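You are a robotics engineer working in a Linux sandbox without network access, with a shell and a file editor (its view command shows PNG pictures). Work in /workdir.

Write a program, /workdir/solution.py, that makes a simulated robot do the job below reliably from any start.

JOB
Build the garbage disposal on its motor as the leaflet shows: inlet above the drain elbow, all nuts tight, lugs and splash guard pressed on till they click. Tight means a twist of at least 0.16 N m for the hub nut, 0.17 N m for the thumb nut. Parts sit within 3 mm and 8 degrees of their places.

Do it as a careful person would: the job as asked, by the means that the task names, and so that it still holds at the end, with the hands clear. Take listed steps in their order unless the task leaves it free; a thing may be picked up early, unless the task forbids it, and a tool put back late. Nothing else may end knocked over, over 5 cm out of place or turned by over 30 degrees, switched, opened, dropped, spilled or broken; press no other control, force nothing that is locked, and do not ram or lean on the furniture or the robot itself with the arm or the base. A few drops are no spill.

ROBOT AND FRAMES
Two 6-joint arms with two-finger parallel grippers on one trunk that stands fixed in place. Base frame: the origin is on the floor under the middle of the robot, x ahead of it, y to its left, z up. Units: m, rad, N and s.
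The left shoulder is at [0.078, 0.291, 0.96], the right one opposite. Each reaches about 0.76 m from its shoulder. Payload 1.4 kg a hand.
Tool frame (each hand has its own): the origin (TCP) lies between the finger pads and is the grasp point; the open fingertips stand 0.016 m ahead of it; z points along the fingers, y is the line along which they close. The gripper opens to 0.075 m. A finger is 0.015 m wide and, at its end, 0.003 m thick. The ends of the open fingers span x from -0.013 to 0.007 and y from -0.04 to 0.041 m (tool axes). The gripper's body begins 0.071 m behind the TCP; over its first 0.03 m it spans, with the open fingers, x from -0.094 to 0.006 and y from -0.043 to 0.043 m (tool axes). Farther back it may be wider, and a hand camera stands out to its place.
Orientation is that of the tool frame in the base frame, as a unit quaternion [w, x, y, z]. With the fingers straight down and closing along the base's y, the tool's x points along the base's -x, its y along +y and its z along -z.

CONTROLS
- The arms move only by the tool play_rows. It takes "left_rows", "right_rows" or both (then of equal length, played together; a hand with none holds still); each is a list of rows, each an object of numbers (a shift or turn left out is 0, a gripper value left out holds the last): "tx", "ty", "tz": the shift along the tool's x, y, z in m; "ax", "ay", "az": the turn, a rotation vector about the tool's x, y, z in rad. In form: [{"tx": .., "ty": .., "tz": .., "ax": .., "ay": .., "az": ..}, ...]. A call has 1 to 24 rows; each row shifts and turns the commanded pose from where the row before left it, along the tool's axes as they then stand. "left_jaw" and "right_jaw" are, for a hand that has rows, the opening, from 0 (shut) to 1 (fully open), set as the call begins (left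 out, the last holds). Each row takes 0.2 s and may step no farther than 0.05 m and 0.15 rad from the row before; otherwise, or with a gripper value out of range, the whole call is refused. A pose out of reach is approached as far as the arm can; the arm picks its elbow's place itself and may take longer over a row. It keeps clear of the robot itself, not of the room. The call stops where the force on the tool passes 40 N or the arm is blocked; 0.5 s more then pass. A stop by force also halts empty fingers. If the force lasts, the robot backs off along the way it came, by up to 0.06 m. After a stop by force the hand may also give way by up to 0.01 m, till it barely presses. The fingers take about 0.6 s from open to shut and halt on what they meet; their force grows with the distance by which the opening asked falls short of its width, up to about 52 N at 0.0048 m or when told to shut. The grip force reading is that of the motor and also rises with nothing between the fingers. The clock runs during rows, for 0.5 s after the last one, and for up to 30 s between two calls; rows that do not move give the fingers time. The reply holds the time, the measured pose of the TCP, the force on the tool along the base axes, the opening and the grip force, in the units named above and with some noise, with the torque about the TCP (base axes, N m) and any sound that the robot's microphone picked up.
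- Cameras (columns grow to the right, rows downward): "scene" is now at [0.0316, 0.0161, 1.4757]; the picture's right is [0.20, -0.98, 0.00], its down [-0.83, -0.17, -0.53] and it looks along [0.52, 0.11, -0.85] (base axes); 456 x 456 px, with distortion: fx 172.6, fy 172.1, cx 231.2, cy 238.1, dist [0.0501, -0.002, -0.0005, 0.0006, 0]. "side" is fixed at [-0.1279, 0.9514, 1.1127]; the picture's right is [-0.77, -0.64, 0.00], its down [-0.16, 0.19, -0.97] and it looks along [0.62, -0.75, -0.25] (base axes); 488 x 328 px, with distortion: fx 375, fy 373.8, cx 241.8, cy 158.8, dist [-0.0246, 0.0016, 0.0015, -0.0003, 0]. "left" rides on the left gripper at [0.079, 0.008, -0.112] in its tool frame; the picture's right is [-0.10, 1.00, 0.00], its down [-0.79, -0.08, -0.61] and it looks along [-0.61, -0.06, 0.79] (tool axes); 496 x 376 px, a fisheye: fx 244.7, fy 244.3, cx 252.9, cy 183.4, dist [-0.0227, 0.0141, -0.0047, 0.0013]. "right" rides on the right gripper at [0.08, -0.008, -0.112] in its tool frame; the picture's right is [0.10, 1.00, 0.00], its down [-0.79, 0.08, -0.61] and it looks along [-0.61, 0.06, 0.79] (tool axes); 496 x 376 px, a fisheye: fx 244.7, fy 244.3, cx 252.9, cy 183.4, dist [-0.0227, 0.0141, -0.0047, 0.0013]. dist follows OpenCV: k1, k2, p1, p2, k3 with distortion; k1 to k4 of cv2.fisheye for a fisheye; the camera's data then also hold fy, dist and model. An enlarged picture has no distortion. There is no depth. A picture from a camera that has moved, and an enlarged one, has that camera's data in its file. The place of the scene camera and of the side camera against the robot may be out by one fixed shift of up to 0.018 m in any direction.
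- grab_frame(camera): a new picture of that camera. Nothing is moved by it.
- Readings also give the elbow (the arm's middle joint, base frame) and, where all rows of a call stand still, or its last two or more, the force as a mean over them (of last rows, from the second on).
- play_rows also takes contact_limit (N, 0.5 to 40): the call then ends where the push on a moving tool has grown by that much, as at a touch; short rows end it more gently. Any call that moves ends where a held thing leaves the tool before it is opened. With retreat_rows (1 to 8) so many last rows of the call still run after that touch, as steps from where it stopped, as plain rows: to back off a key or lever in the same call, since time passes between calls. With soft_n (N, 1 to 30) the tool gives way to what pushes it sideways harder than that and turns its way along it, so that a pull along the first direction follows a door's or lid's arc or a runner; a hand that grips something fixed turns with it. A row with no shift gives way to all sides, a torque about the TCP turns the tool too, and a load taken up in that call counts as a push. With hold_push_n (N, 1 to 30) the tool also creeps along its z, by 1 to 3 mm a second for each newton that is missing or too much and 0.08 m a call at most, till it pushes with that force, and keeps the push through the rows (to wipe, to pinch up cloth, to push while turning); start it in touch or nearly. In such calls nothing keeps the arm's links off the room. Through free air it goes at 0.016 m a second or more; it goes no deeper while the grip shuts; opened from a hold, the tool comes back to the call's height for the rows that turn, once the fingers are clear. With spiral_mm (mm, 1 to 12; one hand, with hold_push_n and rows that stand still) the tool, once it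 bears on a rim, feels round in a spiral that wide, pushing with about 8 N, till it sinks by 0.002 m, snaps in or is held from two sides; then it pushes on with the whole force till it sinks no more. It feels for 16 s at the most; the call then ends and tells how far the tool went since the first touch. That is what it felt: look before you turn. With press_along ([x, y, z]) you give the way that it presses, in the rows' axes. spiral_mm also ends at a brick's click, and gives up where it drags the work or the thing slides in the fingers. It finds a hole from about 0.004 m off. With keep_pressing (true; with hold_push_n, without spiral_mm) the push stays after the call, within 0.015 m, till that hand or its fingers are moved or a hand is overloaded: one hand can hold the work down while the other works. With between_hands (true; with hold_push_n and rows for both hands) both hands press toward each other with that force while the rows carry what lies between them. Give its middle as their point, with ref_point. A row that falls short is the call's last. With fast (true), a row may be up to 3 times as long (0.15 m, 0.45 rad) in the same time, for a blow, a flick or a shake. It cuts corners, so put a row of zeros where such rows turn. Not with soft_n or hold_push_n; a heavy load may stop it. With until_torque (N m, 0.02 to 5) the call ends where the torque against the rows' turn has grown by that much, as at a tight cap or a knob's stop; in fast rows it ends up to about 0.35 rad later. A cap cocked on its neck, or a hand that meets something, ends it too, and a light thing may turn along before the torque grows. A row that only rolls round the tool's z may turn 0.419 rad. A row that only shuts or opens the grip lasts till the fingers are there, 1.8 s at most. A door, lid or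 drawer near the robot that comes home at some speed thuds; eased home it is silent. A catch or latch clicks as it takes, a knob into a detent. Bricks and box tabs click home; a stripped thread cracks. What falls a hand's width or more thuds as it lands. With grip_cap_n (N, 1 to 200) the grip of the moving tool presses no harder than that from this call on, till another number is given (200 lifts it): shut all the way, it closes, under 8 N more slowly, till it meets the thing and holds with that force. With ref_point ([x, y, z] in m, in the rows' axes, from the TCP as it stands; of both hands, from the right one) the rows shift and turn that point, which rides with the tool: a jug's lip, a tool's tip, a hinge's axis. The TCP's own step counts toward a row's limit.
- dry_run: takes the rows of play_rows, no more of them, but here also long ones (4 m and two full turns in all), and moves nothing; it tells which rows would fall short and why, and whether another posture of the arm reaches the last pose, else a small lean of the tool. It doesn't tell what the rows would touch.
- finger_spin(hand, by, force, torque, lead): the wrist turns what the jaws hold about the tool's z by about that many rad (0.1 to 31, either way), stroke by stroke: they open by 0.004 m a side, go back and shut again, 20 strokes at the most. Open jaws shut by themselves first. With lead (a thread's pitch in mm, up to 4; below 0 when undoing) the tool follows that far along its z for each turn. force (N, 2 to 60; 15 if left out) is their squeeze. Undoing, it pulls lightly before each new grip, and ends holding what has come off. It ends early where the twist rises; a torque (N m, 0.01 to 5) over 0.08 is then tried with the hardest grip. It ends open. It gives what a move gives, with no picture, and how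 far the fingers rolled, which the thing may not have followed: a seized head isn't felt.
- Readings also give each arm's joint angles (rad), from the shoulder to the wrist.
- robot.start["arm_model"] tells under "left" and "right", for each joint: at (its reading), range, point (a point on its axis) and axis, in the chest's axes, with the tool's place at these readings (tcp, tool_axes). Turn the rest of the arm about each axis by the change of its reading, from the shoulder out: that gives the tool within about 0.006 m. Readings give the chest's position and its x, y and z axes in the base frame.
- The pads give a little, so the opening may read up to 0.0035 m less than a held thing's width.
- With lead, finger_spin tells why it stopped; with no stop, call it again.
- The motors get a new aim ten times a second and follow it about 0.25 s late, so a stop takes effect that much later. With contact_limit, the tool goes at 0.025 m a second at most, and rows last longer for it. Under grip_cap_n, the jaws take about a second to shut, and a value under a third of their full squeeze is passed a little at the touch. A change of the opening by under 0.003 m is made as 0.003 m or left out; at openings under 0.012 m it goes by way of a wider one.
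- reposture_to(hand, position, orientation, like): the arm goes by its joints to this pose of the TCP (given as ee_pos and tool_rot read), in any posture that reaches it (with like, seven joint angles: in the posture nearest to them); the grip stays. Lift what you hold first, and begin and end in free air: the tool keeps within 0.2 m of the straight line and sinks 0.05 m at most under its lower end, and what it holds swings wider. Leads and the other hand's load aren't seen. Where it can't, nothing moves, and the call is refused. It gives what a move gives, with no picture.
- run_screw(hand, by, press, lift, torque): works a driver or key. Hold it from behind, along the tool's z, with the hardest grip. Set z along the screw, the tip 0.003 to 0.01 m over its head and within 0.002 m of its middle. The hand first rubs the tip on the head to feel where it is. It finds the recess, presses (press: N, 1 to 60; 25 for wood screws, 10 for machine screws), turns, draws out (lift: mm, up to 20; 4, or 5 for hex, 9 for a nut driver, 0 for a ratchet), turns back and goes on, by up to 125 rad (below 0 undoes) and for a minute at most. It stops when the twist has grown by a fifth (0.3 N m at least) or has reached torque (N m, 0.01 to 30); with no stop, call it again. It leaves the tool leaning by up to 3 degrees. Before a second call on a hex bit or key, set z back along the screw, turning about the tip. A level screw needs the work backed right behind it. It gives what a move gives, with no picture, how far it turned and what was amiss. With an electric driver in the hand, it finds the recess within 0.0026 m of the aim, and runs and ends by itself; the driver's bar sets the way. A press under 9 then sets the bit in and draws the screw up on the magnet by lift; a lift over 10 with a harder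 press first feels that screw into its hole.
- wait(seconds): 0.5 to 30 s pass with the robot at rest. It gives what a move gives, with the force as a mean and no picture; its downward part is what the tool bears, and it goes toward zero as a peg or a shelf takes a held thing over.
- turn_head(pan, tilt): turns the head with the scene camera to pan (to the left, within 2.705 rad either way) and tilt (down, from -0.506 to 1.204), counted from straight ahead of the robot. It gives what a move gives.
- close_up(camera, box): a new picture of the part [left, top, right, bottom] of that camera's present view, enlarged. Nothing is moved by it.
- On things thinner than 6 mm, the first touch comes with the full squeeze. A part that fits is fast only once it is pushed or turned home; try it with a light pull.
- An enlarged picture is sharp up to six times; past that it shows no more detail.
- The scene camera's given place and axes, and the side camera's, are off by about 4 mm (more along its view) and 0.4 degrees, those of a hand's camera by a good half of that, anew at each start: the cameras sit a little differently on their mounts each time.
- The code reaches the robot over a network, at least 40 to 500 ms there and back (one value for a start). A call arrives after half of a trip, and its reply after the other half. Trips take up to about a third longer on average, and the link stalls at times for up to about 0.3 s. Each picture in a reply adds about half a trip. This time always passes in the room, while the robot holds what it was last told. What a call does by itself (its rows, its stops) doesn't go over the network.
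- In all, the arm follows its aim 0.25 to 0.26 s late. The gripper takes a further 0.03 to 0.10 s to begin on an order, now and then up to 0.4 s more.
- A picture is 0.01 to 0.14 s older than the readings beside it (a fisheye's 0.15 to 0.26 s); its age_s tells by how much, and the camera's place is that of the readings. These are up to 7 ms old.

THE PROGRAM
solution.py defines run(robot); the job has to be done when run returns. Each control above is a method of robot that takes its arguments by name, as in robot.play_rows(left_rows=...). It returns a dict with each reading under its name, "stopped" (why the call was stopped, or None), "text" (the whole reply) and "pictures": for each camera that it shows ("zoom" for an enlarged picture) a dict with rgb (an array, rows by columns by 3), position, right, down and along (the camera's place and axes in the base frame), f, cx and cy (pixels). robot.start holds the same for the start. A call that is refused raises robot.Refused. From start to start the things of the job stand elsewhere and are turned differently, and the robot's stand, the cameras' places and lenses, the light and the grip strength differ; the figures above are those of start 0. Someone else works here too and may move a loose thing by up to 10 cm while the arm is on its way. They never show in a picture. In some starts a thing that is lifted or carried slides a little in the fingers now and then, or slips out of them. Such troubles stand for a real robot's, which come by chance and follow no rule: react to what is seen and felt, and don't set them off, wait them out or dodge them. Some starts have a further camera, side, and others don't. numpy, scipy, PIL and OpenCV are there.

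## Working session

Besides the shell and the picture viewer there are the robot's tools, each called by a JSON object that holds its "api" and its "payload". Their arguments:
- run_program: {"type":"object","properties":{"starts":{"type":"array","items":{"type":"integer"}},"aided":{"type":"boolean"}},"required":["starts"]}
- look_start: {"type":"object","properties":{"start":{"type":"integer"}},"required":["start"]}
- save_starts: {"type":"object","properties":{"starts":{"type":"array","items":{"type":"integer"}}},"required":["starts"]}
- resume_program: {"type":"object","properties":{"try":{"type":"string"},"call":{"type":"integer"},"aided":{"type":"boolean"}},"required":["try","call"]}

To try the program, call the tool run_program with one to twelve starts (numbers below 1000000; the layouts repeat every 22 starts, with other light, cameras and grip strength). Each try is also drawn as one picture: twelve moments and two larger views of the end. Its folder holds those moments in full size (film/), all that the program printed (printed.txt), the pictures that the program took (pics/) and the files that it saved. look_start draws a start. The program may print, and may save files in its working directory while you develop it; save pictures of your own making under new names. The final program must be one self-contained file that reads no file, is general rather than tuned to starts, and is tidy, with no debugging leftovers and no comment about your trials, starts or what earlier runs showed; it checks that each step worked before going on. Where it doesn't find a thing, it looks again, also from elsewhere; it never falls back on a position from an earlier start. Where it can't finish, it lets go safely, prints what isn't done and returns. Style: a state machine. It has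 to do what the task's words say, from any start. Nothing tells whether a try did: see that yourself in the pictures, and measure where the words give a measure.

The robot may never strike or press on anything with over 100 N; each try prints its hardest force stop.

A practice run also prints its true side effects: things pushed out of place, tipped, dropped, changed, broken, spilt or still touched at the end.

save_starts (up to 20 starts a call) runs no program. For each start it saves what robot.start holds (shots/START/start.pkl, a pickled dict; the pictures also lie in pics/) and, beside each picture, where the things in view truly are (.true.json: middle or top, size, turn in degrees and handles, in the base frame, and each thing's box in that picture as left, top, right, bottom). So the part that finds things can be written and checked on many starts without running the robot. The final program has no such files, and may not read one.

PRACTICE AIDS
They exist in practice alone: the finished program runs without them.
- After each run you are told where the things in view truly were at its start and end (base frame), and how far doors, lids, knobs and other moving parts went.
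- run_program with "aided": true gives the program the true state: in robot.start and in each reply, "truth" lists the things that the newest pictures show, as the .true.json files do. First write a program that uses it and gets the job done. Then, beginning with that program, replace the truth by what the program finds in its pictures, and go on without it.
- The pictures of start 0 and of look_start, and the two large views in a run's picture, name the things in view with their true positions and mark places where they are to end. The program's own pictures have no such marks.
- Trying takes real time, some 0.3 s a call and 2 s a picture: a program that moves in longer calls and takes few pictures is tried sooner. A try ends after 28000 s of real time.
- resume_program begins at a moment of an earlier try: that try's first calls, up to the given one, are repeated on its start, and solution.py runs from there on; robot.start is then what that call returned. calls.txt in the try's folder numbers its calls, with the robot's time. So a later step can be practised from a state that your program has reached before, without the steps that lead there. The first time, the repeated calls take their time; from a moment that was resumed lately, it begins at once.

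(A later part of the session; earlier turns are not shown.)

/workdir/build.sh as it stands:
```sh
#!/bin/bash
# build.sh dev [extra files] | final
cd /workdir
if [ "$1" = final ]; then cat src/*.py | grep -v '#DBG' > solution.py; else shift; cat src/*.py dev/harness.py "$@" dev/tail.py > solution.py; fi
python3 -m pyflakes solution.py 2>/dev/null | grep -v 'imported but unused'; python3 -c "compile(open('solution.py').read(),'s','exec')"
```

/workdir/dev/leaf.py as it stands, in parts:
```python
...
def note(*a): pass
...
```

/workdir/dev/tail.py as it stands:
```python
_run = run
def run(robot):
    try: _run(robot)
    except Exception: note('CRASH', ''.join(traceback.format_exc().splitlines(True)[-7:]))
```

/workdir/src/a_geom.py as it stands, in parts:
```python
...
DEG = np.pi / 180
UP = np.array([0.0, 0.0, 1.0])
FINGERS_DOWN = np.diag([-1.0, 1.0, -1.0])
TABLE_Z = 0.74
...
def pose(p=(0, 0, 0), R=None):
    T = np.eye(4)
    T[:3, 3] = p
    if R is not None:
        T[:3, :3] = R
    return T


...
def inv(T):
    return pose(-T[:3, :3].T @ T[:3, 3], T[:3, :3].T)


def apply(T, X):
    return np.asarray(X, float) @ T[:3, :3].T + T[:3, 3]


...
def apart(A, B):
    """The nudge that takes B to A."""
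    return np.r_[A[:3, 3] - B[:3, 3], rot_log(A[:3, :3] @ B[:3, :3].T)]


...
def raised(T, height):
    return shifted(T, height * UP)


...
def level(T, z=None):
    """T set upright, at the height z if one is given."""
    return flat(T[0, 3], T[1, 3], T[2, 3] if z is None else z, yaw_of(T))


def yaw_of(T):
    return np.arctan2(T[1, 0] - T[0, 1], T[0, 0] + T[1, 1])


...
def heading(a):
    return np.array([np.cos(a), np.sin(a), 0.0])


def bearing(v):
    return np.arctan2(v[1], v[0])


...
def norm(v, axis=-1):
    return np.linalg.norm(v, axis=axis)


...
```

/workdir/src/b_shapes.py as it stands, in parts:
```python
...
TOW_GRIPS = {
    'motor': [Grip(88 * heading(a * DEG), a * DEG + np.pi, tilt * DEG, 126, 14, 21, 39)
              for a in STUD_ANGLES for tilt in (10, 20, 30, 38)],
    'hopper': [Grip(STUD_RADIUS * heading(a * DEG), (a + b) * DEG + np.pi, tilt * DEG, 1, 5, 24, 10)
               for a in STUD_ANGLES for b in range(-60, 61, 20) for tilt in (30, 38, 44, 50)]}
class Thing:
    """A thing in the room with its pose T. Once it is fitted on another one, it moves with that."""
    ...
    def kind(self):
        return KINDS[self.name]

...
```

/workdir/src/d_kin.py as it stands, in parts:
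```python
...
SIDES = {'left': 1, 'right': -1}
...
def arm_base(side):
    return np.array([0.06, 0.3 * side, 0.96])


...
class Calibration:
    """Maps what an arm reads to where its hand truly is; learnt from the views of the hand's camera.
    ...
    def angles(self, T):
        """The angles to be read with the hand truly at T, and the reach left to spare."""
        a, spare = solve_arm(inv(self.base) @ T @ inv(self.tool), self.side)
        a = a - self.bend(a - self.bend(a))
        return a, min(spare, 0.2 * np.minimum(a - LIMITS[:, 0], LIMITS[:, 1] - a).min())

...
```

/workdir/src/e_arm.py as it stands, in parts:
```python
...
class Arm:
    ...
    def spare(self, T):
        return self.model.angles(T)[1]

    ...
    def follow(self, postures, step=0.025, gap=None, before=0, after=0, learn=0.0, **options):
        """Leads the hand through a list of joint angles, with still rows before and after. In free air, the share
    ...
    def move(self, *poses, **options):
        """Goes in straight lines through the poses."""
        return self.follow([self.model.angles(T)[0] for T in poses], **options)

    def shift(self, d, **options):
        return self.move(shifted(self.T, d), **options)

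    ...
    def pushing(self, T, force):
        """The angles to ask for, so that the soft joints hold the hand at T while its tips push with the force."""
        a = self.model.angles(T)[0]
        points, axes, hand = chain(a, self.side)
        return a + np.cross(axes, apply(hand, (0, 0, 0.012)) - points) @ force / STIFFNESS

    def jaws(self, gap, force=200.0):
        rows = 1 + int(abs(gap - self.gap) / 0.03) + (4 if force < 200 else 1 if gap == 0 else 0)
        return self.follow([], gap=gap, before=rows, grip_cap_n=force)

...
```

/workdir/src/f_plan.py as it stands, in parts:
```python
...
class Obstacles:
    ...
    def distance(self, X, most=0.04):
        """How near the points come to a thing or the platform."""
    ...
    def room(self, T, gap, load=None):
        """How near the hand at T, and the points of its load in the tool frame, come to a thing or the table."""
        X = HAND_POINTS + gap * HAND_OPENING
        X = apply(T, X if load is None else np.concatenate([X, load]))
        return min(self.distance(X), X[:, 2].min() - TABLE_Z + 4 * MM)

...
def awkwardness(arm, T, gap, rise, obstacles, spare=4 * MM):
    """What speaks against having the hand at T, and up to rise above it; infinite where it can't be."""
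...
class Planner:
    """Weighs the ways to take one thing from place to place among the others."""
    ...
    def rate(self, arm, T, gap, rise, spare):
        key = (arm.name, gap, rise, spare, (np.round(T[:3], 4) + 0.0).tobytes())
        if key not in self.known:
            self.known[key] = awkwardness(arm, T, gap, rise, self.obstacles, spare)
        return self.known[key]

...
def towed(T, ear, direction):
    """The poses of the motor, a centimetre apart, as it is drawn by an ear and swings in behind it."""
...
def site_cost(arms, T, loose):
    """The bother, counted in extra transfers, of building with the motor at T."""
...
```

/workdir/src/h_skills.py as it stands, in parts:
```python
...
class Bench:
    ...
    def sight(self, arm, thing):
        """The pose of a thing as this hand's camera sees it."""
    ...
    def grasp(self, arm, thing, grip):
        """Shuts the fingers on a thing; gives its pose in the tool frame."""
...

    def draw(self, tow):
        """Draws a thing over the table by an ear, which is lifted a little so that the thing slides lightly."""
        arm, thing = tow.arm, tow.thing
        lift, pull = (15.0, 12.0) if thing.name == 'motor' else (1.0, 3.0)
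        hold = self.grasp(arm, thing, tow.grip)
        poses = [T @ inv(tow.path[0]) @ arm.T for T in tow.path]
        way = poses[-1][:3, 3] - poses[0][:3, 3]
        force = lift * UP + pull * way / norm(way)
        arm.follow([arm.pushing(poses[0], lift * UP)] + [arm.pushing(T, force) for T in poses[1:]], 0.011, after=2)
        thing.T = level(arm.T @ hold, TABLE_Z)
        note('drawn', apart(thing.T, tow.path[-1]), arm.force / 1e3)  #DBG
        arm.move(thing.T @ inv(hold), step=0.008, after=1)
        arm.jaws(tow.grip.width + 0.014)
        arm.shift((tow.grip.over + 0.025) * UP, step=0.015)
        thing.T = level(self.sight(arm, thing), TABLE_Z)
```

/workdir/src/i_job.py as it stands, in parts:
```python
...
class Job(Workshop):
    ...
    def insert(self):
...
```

```bash
cd /workdir; cat src/g_survey.py
```

```text
# ---------------------------------------------------------------- finding things

COUNTS = {'motor': 1, 'hopper': 1, 'gasket': 1, 'grind ring': 1, 'mounting ring': 1, 'turntable': 1,
          'splash guard': 1, 'stopper': 1, 'seal': 1, 'lug': 2, 'hub nut': 1, 'thumb nut': 3}


def grid(spacing, lo=(-0.12, -1.1), hi=(0.95, 1.1)):
    x, y = np.meshgrid(np.arange(lo[0], hi[0], spacing), np.arange(lo[1], hi[1], spacing))
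    return np.c_[x.ravel(), y.ravel(), np.full(x.size, TABLE_Z)]


def reach_to(X):
    """The level distance of points from the nearer arm's base."""
    return np.min([norm((X - arm_base(side))[..., :2]) for side in SIDES.values()], axis=0)


def colours_at(view, X):
    """Brightness, red over green and green over blue (all as logs) at those of the points that are in view."""
    uv = view.project(X)
    u, v = np.round(uv[view.inside(uv, 1)]).astype(int).T
    r, g, b = view.smooth(1.0)[0][v, u].T
    return np.c_[g, r - g, g - b]


def table_colour(view, X):
    """The colour of the table: the widest bright and warm stretch among the points."""
    seen = colours_at(view, X)
    warmth = np.exp(seen[:, 0]) * (np.clip(seen[:, 1], -1, 0.25) + np.clip(seen[:, 2], -1, 0.3))
    return np.median(seen[warmth >= np.percentile(warmth, 75)], axis=0)


def like_table(seen, table):
    d = seen - table
    return (d[:, 0] > -1.0) & (np.abs(d[:, 1]) < 0.07) & (np.abs(d[:, 2]) < 0.09)


def looks_right(view, thing, table, others):
    """Whether a thing has its colour and lies on the table."""
    mesh, kind = thing.kind.mesh, thing.kind
    tops = apply(thing.T, mesh.quads.mean(1))[mesh.quad_normals @ thing.T[2, :3] > 0.7]
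    own = colours_at(view, tops[~hidden(view, tops, [thing.solid, *others])])
    ring = np.array([thing.at + (kind.radius + 0.008) * heading(a) for a in np.arange(0, 6.28, 0.2)])
    ring[:, 2] = TABLE_Z
    around = colours_at(view, ring[~hidden(view, ring, [thing.solid, *others])])
    plain = like_table(around, table)
    if len(own) < 3 or plain.sum() < max(3, 0.45 * len(around)):
        return False
    light, red, yellow = np.median(own, axis=0) - np.median(around[plain], axis=0)
    thing.dbg = (light, red, yellow, plain.mean())  #DBG
    warmth = red + yellow
    black = -0.6 < warmth < 0.06 and light < -0.4
    steel = -0.6 < warmth < (0.02 if thing.name == 'grind ring' else -0.04) and light > -0.42
    return {'gasket': red > 0.35, 'seal': warmth < -0.6, 'lug': yellow > 0.1, 'thumb nut': black,
            'splash guard': black}.get(thing.name, steel)


def face(view, thing, others):
    """Turns the motor or the hopper to that one of its three like headings in which its pipe shows best."""
    poses, gains = [thing.T @ flat(0, 0, 0, k * 120 * DEG) for k in range(3)], []
    for T in poses:
        X, along = outline(view, PIPES[thing.name], T, [(thing.kind.mesh, T), *others], 2000)[:2]
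        gain = 0.0
        if len(X):
            evidence, place = edge_evidence(view, *edge_normals(view, T, X, along), 5, 1.0)
            gain = ((evidence * np.exp(-0.5 * (place / 2) ** 2)).max(1) - 0.4).sum() / view.scale_at(thing.at) / MM
        gains.append(gain)
    gains[0] += thing.sureness
    note('face', thing.name, *gains)  #DBG
    thing.T, thing.sureness = poses[int(np.argmax(gains))], np.diff(np.sort(gains))[1]


def overhead(views, X, scale=900):
    """One view straight down on the points of the table, from views that were taken from one place."""
    T = pose(views[0].T[:3, 3], np.diag([1.0, -1.0, -1.0]))
    f = scale * (T[2, 3] - TABLE_Z)
    uv = (X - T[:3, 3])[:, :2] * (scale, -scale)
    c = 0.04 * scale - uv.min(0)
    size = tuple(int(n) for n in np.ptp(uv, axis=0) + 0.08 * scale)
    total = np.zeros((size[1], size[0], 4), np.float32)
    for view in views:
        ramps = [np.minimum(np.arange(n), np.arange(n)[::-1]).clip(0, 30) / 30 for n in view.rgb.shape[:2]]
        weight = np.outer(*ramps)[..., None].astype(np.float32) ** 2
        intrinsics = [np.array([[k, 0, m[0]], [0, k, m[1]], [0, 0, 1]]) for k, m in ((f, c), (view.f, view.c))]
        warp = intrinsics[0] @ T[:3, :3].T @ view.T[:3, :3] @ np.linalg.inv(intrinsics[1])
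        total += cv2.warpPerspective(np.dstack([view.rgb * weight, weight]), warp, size)
    return View(np.round(total[..., :3] / (total[..., 3:] + 1e-6)).astype(np.uint8), T, f, *c)


def likely_poses(view, kind, cells, half, others, count):
    """The poses on the table, within half of one of the cells' poses, at which a kind's outline fits best."""
    found = []
    for T in cells:
        middle = apply(T, kind.mesh.middle)
        scale = view.scale_at(middle)
        near = [(m, S) for m, S in others if norm(view.project(S[:3, 3]) - view.project(middle)) < 0.3 * scale]
        shrink = int(np.clip(kind.radius * scale / 16, 2, 4))
        for score, shift in sweep(view, kind.mesh, T, near if half < 0.04 else (), half * scale, shrink, 3):
            found.append((score, shifted(T, view.on_plane(view.project(middle) + shift, middle[2]) - middle)))
    best = []
    for score, T in sorted(found, key=lambda c: -c[0]):
        if len(best) < count and all(norm(T[:3, 3] - S[:3, 3]) > 0.015 + 0.2 * kind.radius for S in best):
            best.append(T)
    return best


def all_yaws(kind):
    return np.arange(0, kind.period - 1e-6, 12 * DEG) if kind.period else np.zeros(1)


def grounded(view, kind, T):
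    """The pose on the table at which a thing shows at the same place in the view as at T."""
    middle = view.on_plane(view.project(apply(T, kind.mesh.middle)), TABLE_Z + kind.mesh.middle[2])
    return flat(*middle[:2], TABLE_Z, yaw_of(T))


def overlap(a, b):
    """Whether two things on the table would stand in each other's way."""
    if b.name == 'leaflet':
        x, y, _ = apply(inv(b.T), a.at)
        return abs(y) < 0.21 and -a.kind.foot < x < 0.2
    return norm((a.at - b.at)[:2]) < a.kind.foot + b.kind.foot - 0.004


def search(view, names, region, known, table, hiding=(), half=0.06):
    """Finds things of the names (one name for each thing) in a view, near the region's points of the table."""
    cells = [flat(*(2 * half * c)) for c in np.unique(np.round(region[:, :2] / (2 * half)), axis=0)]
    found = []
    for group in (set(PIPES), set(COUNTS) - set(PIPES)):
        others = [t.solid for t in known + found] + list(hiding)
        rivals = []
        for name in sorted(group & set(names)):
            kind = KINDS[name]
            big = kind.radius > 0.03
            least = 0.66 if 'nut' in name else 0.56
            starts = [T @ flat(0, 0, 0, a * DEG) for T in cells for a in ((0, 45, 90, 135) if name == 'lug' else (0,))]
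            things = [Thing(name, T) for T in likely_poses(view, kind, starts, half + 0.006, others, 12 if big else 60)]
            likely = (t for t in things if not any(overlap(t, u) for u in known + found)
                      and (name in PIPES or looks_right(view, t, table, others)))
            for thing in itertools.islice(likely, names.count(name) + (2 if big else 4)):
                cov = spread((10, 10, 5) if big else (3, 3, 0.5), (0.2, 0.2, 7))
                fit = locate(view, kind.mesh, thing.T, cov, others, all_yaws(kind), 5 if name in PIPES else 3)
                thing.T = fit.T
                if name in PIPES and fit.score > 0.4:
                    face(view, thing, others)
                    fit = refine(view, kind.mesh, thing.T, thing.T, cov, others, (3, 2, 1.5))
                thing.T = grounded(view, kind, fit.T)
                whole = len(outline(view, kind.mesh, fit.T)[0])
                ok = looks_right(view, thing, table, others)  #DBG
                note('   cand', name, thing.T, fit.score, fit.points, whole, ok, *getattr(thing, 'dbg', ()))  #DBG
                if fit.score > least and fit.points > 0.55 * whole and looks_right(view, thing, table, others):
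                    rivals.append((fit.score, thing))
        for score, thing in sorted(rivals, key=lambda c: -c[0]):
            wanted = names.count(thing.name) > sum(t.name == thing.name for t in found)
            if wanted and not any(overlap(thing, t) for t in found):
                found.append(thing)
    return found


class Head:
    """The scene camera."""

    def __init__(self, robot):
        self.robot, self.lens = robot, robot.start['pictures']['scene']
        self.T = camera_pose(self.lens)
        self.table = self.bare = None

    def wide_view(self):
        picture = self.robot.grab_frame(camera='scene')['pictures']['scene']
        rgb, f, cx, cy = straightened(picture, 1.3 * picture['f'], (700, 640))
        return View(rgb, self.T, f, cx, cy)

    def enlarged(self, box):
        picture = self.robot.close_up(camera='scene', box=[float(x) for x in box])['pictures']['zoom']
        return View(picture['rgb'], self.T, picture['f'], picture['cx'], picture['cy'])

    def close_view(self, centre, radius):
        return self.enlarged(box_round(self.lens, apply(inv(self.T), centre), radius))

    def find_table(self, view):
        """Learns the table's colour, and gives the points of it that show in a wide view."""
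        X = grid(0.015)
        X = X[(reach_to(X) < 0.82) & view.inside(view.project(X), 2)]
        self.table = table_colour(view, X[(X[:, 0] > 0.25) & (reach_to(X) < 0.65)])
        seen = colours_at(view, X)
        X = X[like_table(seen, self.table) & (seen[:, 0] > self.table[0] - 0.7)]
        crowd = (norm(X[:, None, :2] - X[:, :2]) < 0.035).sum(1)
        return X[crowd >= 13]

    def table_view(self, X):
        """A sharp view from above on the points of the table."""
        size = self.lens['rgb'].shape[1]
        rim = np.concatenate([X + 0.02 * heading(a) for a in np.arange(4) * np.pi / 2])
        uv = np.clip(lens_pixels(self.lens, apply(inv(self.T), rim)), 4, size - 4)
        side, views = 0.45 * self.lens['f'], []
        for row in np.unique((uv[:, 1] - uv[:, 1].min()) // side):
            top = uv[:, 1].min() + row * side
            u = uv[(uv[:, 1] >= top) & (uv[:, 1] < top + side), 0]
            for left in u.min() + side * np.unique((u - u.min()) // side):
                corner = np.minimum((left - 4, top - 4), size - side - 8)
                views.append(self.enlarged([*corner, *(corner + side + 8)]))
        return overhead(views, X)

    def find_leaflet(self, view):
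        kind = KINDS['leaflet']
        X = grid(0.14, hi=(1.05, 1.1))
        cells = [flat(*p, bearing(p) + a * DEG) for p in X[(norm(X[:, :2]) > 0.5) & (reach_to(X) < 0.9)]
                 for a in range(-42, 43, 7)]
        fits = [locate(view, kind.mesh, T, spread((20, 20, 8), (0.5, 0.5, 6)), (), np.array([0, -4, 4]) * DEG)
                for T in likely_poses(view, kind, cells, 0.075, (), 4)]
        face_points = np.array([(0.5 * s, y, 0.866 * s) for s in np.arange(0.01, 0.3, 0.02)
                                for y in np.arange(-0.2, 0.21, 0.02)])
        for fit in sorted(fits, key=lambda f: -f.score):
            seen = colours_at(view, apply(fit.T, face_points))[:, 0] - self.table[0]
            note('leaflet', fit.score, fit.T, len(seen), np.median(seen), seen.std())  #DBG
            if fit.score > 0.6 and len(seen) > 250 and np.median(seen) > -0.45 and seen.std() > 0.12:
                return [Thing('leaflet', fit.T)]
        return []

    def straighten(self, view, things):
        """Corrects the camera's height and lean so that the big things stand on the table, and measures all anew."""
        eye = self.T[:3, 3]
        parts = [t for t in things if t.name != 'leaflet']
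        H, g = np.diag(np.array([12 * MM, 0.4 * DEG, 0.4 * DEG]) ** -2), np.zeros(3)
        for thing in (t for t in parts if t.kind.radius > 0.03):
            others = [t.solid for t in things if t is not thing]
            fit = refine(view, thing.kind.mesh, thing.T, thing.T, spread(20, (0.5, 0.5, 3)), others, (3, 2, 1.5))
            thing.T = fit.T
            row = np.array([1, (thing.at - eye)[1], -(thing.at - eye)[0]])
            weight = 1 / (fit.cov[2, 2] + (2 * MM) ** 2)
            H, g = H + weight * np.outer(row, row), g + weight * row * (TABLE_Z - thing.at[2])
        rise, roll, pitch = np.linalg.solve(H, g)
        change = nudge(self.T, np.array([0, 0, rise, roll, pitch, 0])) @ inv(self.T)
        note('straighten', rise * 1e3, roll / DEG, pitch / DEG)  #DBG
        self.T, view.T = change @ self.T, change @ view.T
        for thing in things:
            thing.T = grounded(view, thing.kind, change @ thing.T)
        for thing in parts:
            others = [t.solid for t in things if t is not thing]
            fit = refine(view, thing.kind.mesh, thing.T, thing.T, spread((3, 3, 0.2), (0.1, 0.1, 5)), others, (2, 1.5))
            thing.T = level(fit.T, TABLE_Z)
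```

```bash
cd /workdir; python3 - <<'E'
import re
p='src/h_skills.py';s=open(p).read()
old=s[s.index("    def draw(self, tow):"):]
new='''    def draw(self, tow):
        """Draws a thing over the table by an ear, which is lifted a little so that the thing slides lightly.
        The pull is raised or eased, leg by leg, as the hand lags behind its aim or runs ahead of it."""
        arm, thing = tow.arm, tow.thing
        lift, pull = (15.0, 4.0) if thing.name == 'motor' else (1.0, 1.0)
        hold = self.grasp(arm, thing, tow.grip)
        poses = [T @ inv(tow.path[0]) @ arm.T for T in tow.path]
        way = poses[-1][:3, 3] - poses[0][:3, 3]
        way /= norm(way)
        arm.follow([arm.pushing(poses[0], lift * UP)], 0.011)
        for leg in [poses[n:n + 3] for n in range(1, len(poses), 3)] + 4 * [poses[-1:]]:
            arm.follow([arm.pushing(T, lift * UP + pull * way) for T in leg], 0.011, after=1)
            lag = (leg[-1][:3, 3] - arm.T[:3, 3]) @ way
            note('  leg', pull, apart(arm.T, leg[-1]), arm.force / 1e3)  #DBG
            if leg[-1] is poses[-1] and lag < 0.008:
                break
            pull = np.clip(pull + 130 * lag, 0, 20)
        thing.T = level(arm.T @ hold, TABLE_Z)
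        note('drawn', apart(thing.T, tow.path[-1]), arm.force / 1e3)  #DBG
        arm.move(thing.T @ inv(hold), step=0.012, after=1)
        arm.jaws(tow.grip.width + 0.014)
        arm.shift((tow.grip.over + 0.025) * UP, step=0.015)
        thing.T = level(self.sight(arm, thing), TABLE_Z)
'''
open(p,'w').write(s.replace(old,new))
E
./build.sh dev; cat > dev/p1.py <<'E'
from lib import *
import pickle,sys
class A(Arm):
    def __init__(s,name):
        s.name,s.side=name,SIDES[name];s.base=arm_base(s.side);s.trusted=True
        s.model=Calibration(s.side,pose((.29,.157*s.side,1.027),FINGERS_DOWN))
def load(s,k=0):
    d=pickle.load(open(f'/tmp/fk/{s}/first.pkl','rb'));return [Thing(n,T) for n,T in d[k]],d[2],[A('left'),A('right')]
E
cat > /tmp/q.py <<'E'
import sys;sys.path.insert(0,'/workdir/dev')
from p1 import *
for s in (3,17,19):
    th,hull,arms=load(s,1);h=[t for t in th if t.name=='hopper'][0];P=Planner(arms,h,th)
    for arm in arms:
        r=norm((h.at-arm.base)[:2])
        if r>.8: continue
        print(s,arm.name,r,yaw_of(h.T)/DEG,bearing(h.at-arm.base)/DEG)
        L=[]
        for g in TOW_GRIPS['hopper']:
            T=h.T@g.T;L.append((arm.spare(T),arm.spare(raised(T,.03)),P.obstacles.room(T,g.width+.014),g.tilt/DEG,P.rate(arm,T,g.width+.014,.03,.003)))
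        for l in sorted(L)[::-1][:5]: print('  ',np.round(l,4).tolist())
E
cat dev/lib.py | head -12; python3 /tmp/q.py
```

```text
import os,pickle,glob,json,time,sys
os.environ.setdefault('OMP_NUM_THREADS','1');os.environ.setdefault('OPENBLAS_NUM_THREADS','1')
for _f in ('a_geom','b_shapes','c_vision','d_kin'): exec(compile(open(f'/workdir/src/{_f}.py').read(),_f,'exec'))
np.set_printoptions(precision=2,suppress=True,linewidth=170)
from mont import mont
def mkview(p,T=None): return View(p['rgb'],camera_pose(p) if T is None else T,p['f'],p['cx'],p['cy'])
def draw(view,items,k=2,gamma=.6,flip=False,crop=None,others=()):
    im=(255*(view.rgb[...,::-1]/255.)**gamma).astype(np.uint8)
    im=cv2.resize(im,None,fx=k,fy=k,interpolation=cv2.INTER_CUBIC)
    U=[]
    for n,(m,T) in enumerate(items):
        X=outline(view,m,T,[it for j,it in enumerate(items) if j!=n]+list(others),500)[0]Traceback (most recent call last):
  File "/tmp/q.py", line 2, in <module>
    from p1 import *
  File "/workdir/dev/p1.py", line 3, in <module>
    class A(Arm):
            ^^^
NameError: name 'Arm' is not defined
```

```bash
cd /workdir; python3 - <<'E'
p='dev/p1.py';s=open(p).read()
s=s.replace("from lib import *\n","""import os,glob
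os.environ['OMP_NUM_THREADS']=os.environ['OPENBLAS_NUM_THREADS']='1'
for _f in sorted(glob.glob('/workdir/src/*.py')): exec(compile(open(_f).read(),_f,'exec'))
note=shot=lambda *a,**k:None
""");open(p,'w').write(s)
E
python3 /tmp/q.py; python3 dev/fake.py 1,5,9,18
```

```text
3 left 0.7210595185340449 137.0 5.986875631968681
   [0.0716, 0.0716, 0.0051, 50.0, 1.2355]
   [0.069, 0.0689, 0.0051, 50.0, 1.2517]
   [0.0543, 0.054, 0.0051, 50.0, 1.34]
   [0.0506, 0.0495, 0.0051, 44.0, 1.2419]
   [0.0482, 0.0472, 0.0051, 44.0, 1.2573]
17 right 0.7239504391722345 -26.999999999999996 7.92941191102562
   [0.0529, 0.053, 0.0051, 50.0, 1.2308]
   [0.0433, 0.0431, 0.0051, 50.0, 1.2974]
   [0.0427, 0.0425, 0.0051, 50.0, 1.3021]
   [0.0317, 0.0307, 0.0051, 44.0, 1.2916]
   [0.0232, 0.0221, 0.0051, 44.0, 1.4613]
19 left 0.7128299319893504 -106.0 2.2530080788405917
   [0.0799, 0.0799, -0.0431, 50.0, inf]
   [0.0764, 0.0763, -0.0425, 50.0, inf]
   [0.0633, 0.063, -0.0436, 50.0, inf]
   [0.0588, 0.0577, -0.0438, 44.0, inf]
   [0.0557, 0.0546, -0.0419, 44.0, inf]
1: t=973 cpu=14 tow left (545 100 y-90) (388.4 39.2 y-101) [] | aside 2 | pulls 1 | wr l3.14 r2.6 l3.5 r3.5 | END []
5: t=995 cpu=13 tow left (631.3 210.5 y13) (403.4 113.3 y26) [] | aside 2 | pulls 1 | wr l3.14 l3.5 r3.5 l1.5 | END []
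9: t=912 cpu=16 tow left (595.9 253.7 y-171) (481.1 286.6 y-130) [] | aside 2 | pulls 1 | wr l3.14 l2.8 l2.2 l3.5 | lug 5.42 left 8 5.4 True | mounting ring 4.99 left 50 5 True | END []
18: t=926 cpu=15 tow right (491 -149 y-90) (455.6 -165.4 y-94) [] | aside 1 | pulls 1 | wr r3.14 r2.4 r3 r3.5 | lug 8.21 right 50 8.2 True | hopper None left 22 2.4 False | END []
```

```bash
cd /workdir; cat > /tmp/q.py <<'E'
import sys;sys.path.insert(0,'/workdir/dev')
from p1 import *
for s in (3,17):
    th,hull,arms=load(s,1);h=[t for t in th if t.name=='hopper'][0];P=Planner(arms,h,th)
    for arm in arms:
        r=norm((h.at-arm.base)[:2])
        if r>.8: continue
        for g in TOW_GRIPS['hopper']:
          e=P.rate(arm,h.T@g.T,g.width+.014,.03,.003)
          if e<1.4:
            for sw in (0,-20,20):
                path = towed(h.T, g.T[:3, 3] * (1, 1, 0), heading(bearing(arm.base - h.at) + sw*DEG))
                print(s,round(e,2),sw,[(round(P.obstacles.distance(apply(T,h.kind.points))*1e3),round(P.obstacles.room(T@g.T,g.width)*1e3)) for T in path[1:16:2]])
E
python3 /tmp/q.py | head -20; python3 dev/fake.py 2,3,6,11,17,19; python3 dev/fkplot.py 2,3,6,11,17,19
```

```text
3 1.36 0 [(40, 5), (40, 5), (40, 5), (40, 5), (40, 5), (40, 5), (40, 0), (40, -2)]
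3 1.36 -20 [(40, 5), (40, 5), (40, 5), (40, 5), (40, 5), (40, 5), (40, 5), (40, 5)]
3 1.36 20 [(40, 5), (40, 5), (40, 5), (40, 5), (40, 5), (40, 5), (40, 5), (40, 5)]
3 1.34 0 [(40, 5), (40, 5), (40, 5), (40, 5), (40, 5), (40, 4), (40, 3), (40, 2)]
3 1.34 -20 [(40, 5), (40, 5), (40, 5), (40, 5), (40, 5), (40, 5), (40, 5), (40, 5)]
3 1.34 20 [(40, 5), (40, 5), (40, 5), (40, 5), (40, 5), (40, 5), (40, 5), (40, 5)]
3 1.35 0 [(40, 5), (40, 5), (40, 5), (40, 5), (40, 5), (40, 5), (40, 5), (40, 5)]
3 1.35 -20 [(40, 5), (40, 5), (40, 5), (40, 5), (40, 5), (40, 5), (40, 5), (40, 5)]
3 1.35 20 [(40, 5), (40, 5), (40, 5), (40, 5), (40, 5), (40, 5), (40, 5), (40, 5)]
3 1.24 0 [(40, 5), (40, 5), (40, 5), (40, 5), (40, 5), (40, 5), (40, 5), (40, 5)]
3 1.24 -20 [(40, 5), (40, 5), (40, 5), (40, 5), (40, 5), (40, 0), (40, -2), (40, 5)]
3 1.24 20 [(40, 5), (40, 5), (40, 5), (40, 5), (40, 5), (40, 5), (40, 5), (40, 5)]
3 1.24 0 [(40, 5), (40, 5), (40, 5), (40, 5), (40, 5), (40, 5), (40, 5), (40, 5)]
3 1.24 -20 [(40, 5), (40, 5), (40, 5), (40, 5), (40, 1), (40, 0), (40, 2), (40, 2)]
3 1.24 20 [(40, 5), (40, 5), (40, 5), (40, 5), (40, 5), (40, 5), (40, 5), (40, 5)]
3 1.4 0 [(40, 5), (40, 5), (40, 5), (40, 5), (40, 5), (40, 5), (40, 5), (40, 5)]
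3 1.4 -20 [(40, 5), (40, 5), (40, 5), (40, 5), (40, 5), (40, 5), (40, 5), (40, 5)]
3 1.4 20 [(40, 5), (40, 5), (40, 5), (40, 5), (40, 5), (40, 5), (40, 5), (40, 5)]
3 1.26 0 [(40, 5), (40, 5), (40, 5), (40, 5), (40, 5), (40, 5), (40, 5), (40, 5)]
3 1.26 -20 [(40, 5), (40, 5), (40, 5), (40, 5), (40, 5), (40, 5), (40, 5), (40, 5)]
2: t=184 cpu=6 aside 0 | pulls 0 | wr  | lug 5.62 left 15 5.6 True | lug None None | SETBACK no clear way for the left arm | SETBACK no hand can bring the lug to its place | END ['lug', 'hub nut
     lug left take inf r0.556 place 2.3 r0.405; right take inf r0.806 place inf r0.758;
3: t=449 cpu=11 tow left (609.7 75.2 y20) (415.2 38.6 y8) [] | aside 2 | pulls 1 | wr l3.14 | lug 6.04 left -12 6 True | hopper None None | SETBACK no hand can bring the hopper to its place | END ['hopper', 'thum
     hopper left take inf r0.721 place 0.0 r0.468; right take inf r0.985 place 0.0 r0.474;
6: t=249 cpu=11 aside 1 | pulls 0 | wr l0 | lug 12.5 left 0 11.8 False | lug 8.22 left 50 8.2 True | SETBACK no clear way for the left arm | SETBACK no hand has room to turn the hub nut | END ['hub nut', 'gri
11: t=134 cpu=4 aside 0 | pulls 0 | wr  | lug 7.13 left 38 7.1 True | lug None None | SETBACK no hand can bring the lug to its place | END ['lug', 'hub nut
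     lug left take inf r0.588 place 2.3 r0.402; right take inf r0.887 place inf r0.729;
17: t=367 cpu=8 aside 1 | pulls 0 | wr r3.14 | lug 5.99 right 15 6 True | gasket None left 50 7.4 False | hopper None None | SETBACK no hand can bring the hopper to its place | END ['hopper', 'thum
     hopper left take inf r0.874 place inf r0.796; right take inf r0.724 place 0.0 r0.444;
19: t=534 cpu=15 tow left (588.4 90 y-92) (417 89.8 y-127) [] | aside 5 | pulls 1 | wr l3.14 | lug None right -12 10.4 False | hopper None None | SETBACK no hand can bring the hopper to its place | END ['hopper', 'thum
     hopper left take inf r0.713 place 0.0 r0.420; right take inf r0.950 place 0.0 r0.523;
```

View /workdir/view/a.png

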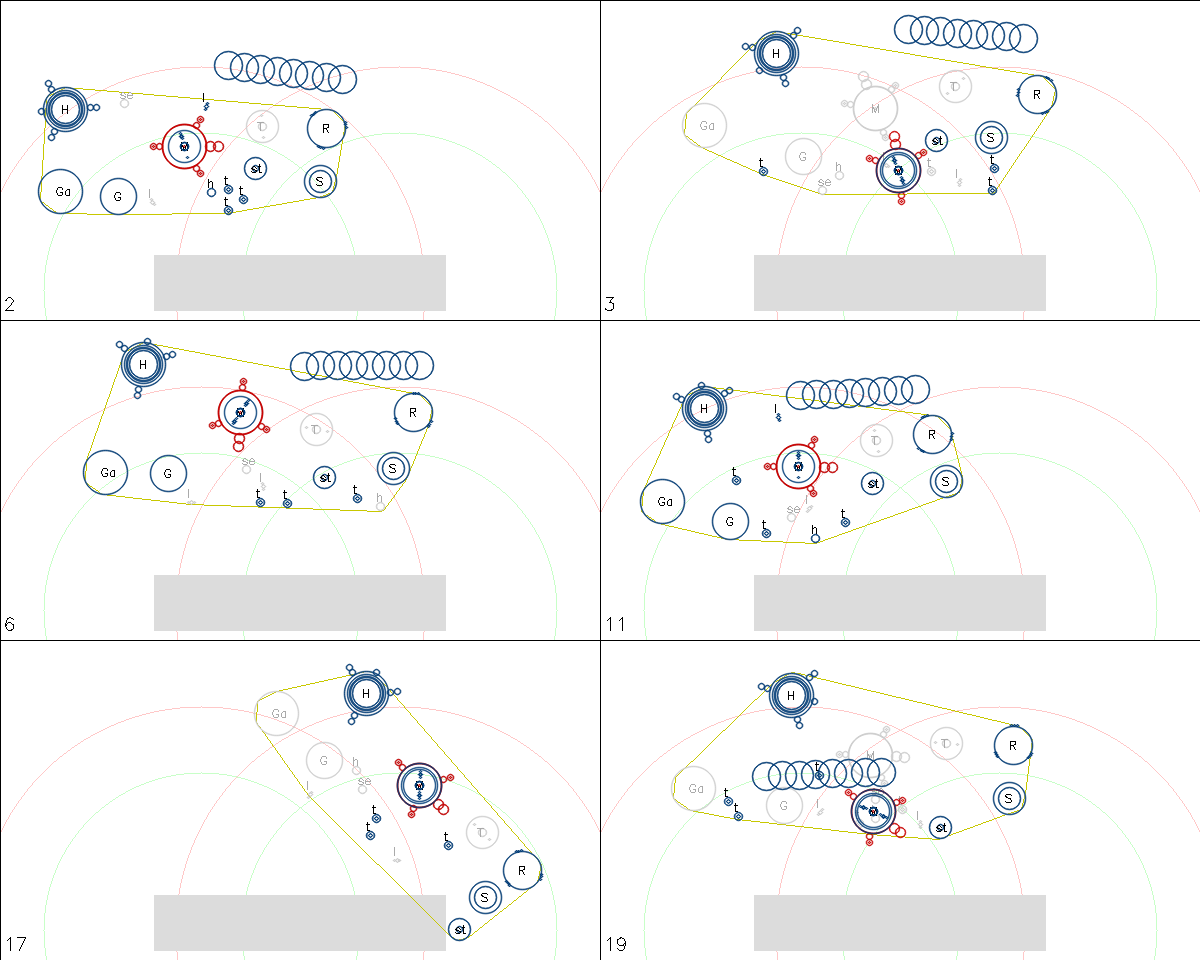

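```bash
cd /workdir; python3 - <<'E'
import json
L=json.load(open('dev/leaf.json'));L.pop('19',None);json.dump(L,open('dev/leaf.json','w'))
E
cat > /tmp/q.py <<'E'
import sys;sys.path.insert(0,'/workdir/dev')
from p1 import *
th,hull,arms=load(6,0);m=[t for t in th if t.name=='motor'][0];P=Planner(arms,m,th)
print(m.at,yaw_of(m.T)/DEG,site_cost(arms,m.T,[t for t in th if t.loose]))
for arm in arms:
  for g in TOW_GRIPS['motor']:
    T=m.T@g.T;a,sp=arm.model.angles(T)
    print(arm.name,g.T[:2,3].round(2),round(g.tilt/DEG),a.round(2),round(sp,3),round(P.obstacles.room(T,.036),3),awkwardness(arm,T,.036,.045,P.obstacles))
E
python3 /tmp/q.py | head -30
```

```text
[0.6599732  0.17923268 0.74      ] 176.0 56.14466177880149
left [0.05 0.08] 10 [-0.32  1.28 -1.33  0.    0.17  1.29] -0.072 0.04 inf
left [0.05 0.08] 20 [-0.37  1.28 -1.33 -0.02  0.34  1.34] -0.062 0.04 inf
left [0.05 0.08] 30 [-0.42  1.28 -1.33 -0.05  0.52  1.38] -0.054 0.04 inf
left [0.05 0.08] 38 [-0.47  1.29 -1.33 -0.06  0.66  1.41] -0.048 0.04 inf
left [-0.09  0.  ] 10 [-0.18  1.33 -1.33  0.17 -0.02 -3.03] -0.196 0.04 inf
left [-0.09  0.  ] 20 [-0.18  1.35 -1.33  0.33 -0.04 -3.04] -0.227 0.04 inf
left [-0.09  0.  ] 30 [-0.17  1.37 -1.33  0.48 -0.05 -3.05] -0.266 0.04 inf
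left [-0.09  0.  ] 38 [-0.17  1.4  -1.33  0.59 -0.06 -3.06] -0.295 0.04 inf
left [ 0.05 -0.08] 10 [-0.09  1.27 -1.33 -0.03 -0.15 -1.02] -0.051 0.04 inf
left [ 0.05 -0.08] 20 [-0.04  1.26 -1.33 -0.1  -0.31 -1.05] -0.031 0.04 inf
left [ 0.05 -0.08] 30 [ 0.01  1.26 -1.33 -0.17 -0.47 -1.07] -0.01 0.04 inf
left [ 0.05 -0.08] 38 [ 0.05  1.12 -1.04 -0.39 -0.6  -1.07] 0.006 0.04 inf
right [0.05 0.08] 10 [ 0.64  1.32 -1.33 -0.16  0.06  0.33] -0.168 0.04 inf
right [0.05 0.08] 20 [ 0.63  1.31 -1.33 -0.31  0.12  0.33] -0.127 0.04 inf
right [0.05 0.08] 30 [ 0.61  1.31 -1.33 -0.47  0.18  0.32] -0.086 0.04 inf
right [0.05 0.08] 38 [ 0.59  1.32 -1.33 -0.62  0.23  0.31] -0.053 0.04 inf
right [-0.09  0.  ] 10 [ 0.61  1.37 -1.33  0.1   0.11  2.47] -0.317 0.04 inf
right [-0.09  0.  ] 20 [ 0.59  1.38 -1.33  0.23  0.21  2.51] -0.351 0.04 inf
right [-0.09  0.  ] 30 [ 0.57  1.4  -1.33  0.37  0.3   2.57] -0.384 0.04 inf
right [-0.09  0.  ] 38 [ 0.55  1.42 -1.33  0.48  0.37  2.63] -0.409 0.04 inf
right [ 0.05 -0.08] 10 [ 0.77  1.36 -1.33  0.03 -0.17 -1.89] -0.274 0.04 inf
right [ 0.05 -0.08] 20 [ 0.81  1.36 -1.33  0.1  -0.33 -1.94] -0.289 0.04 inf
right [ 0.05 -0.08] 30 [ 0.84  1.37 -1.33  0.17 -0.48 -2.01] -0.305 0.04 inf
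right [ 0.05 -0.08] 38 [ 0.87  1.39 -1.33  0.25 -0.6  -2.08] -0.319 0.04 inf
```

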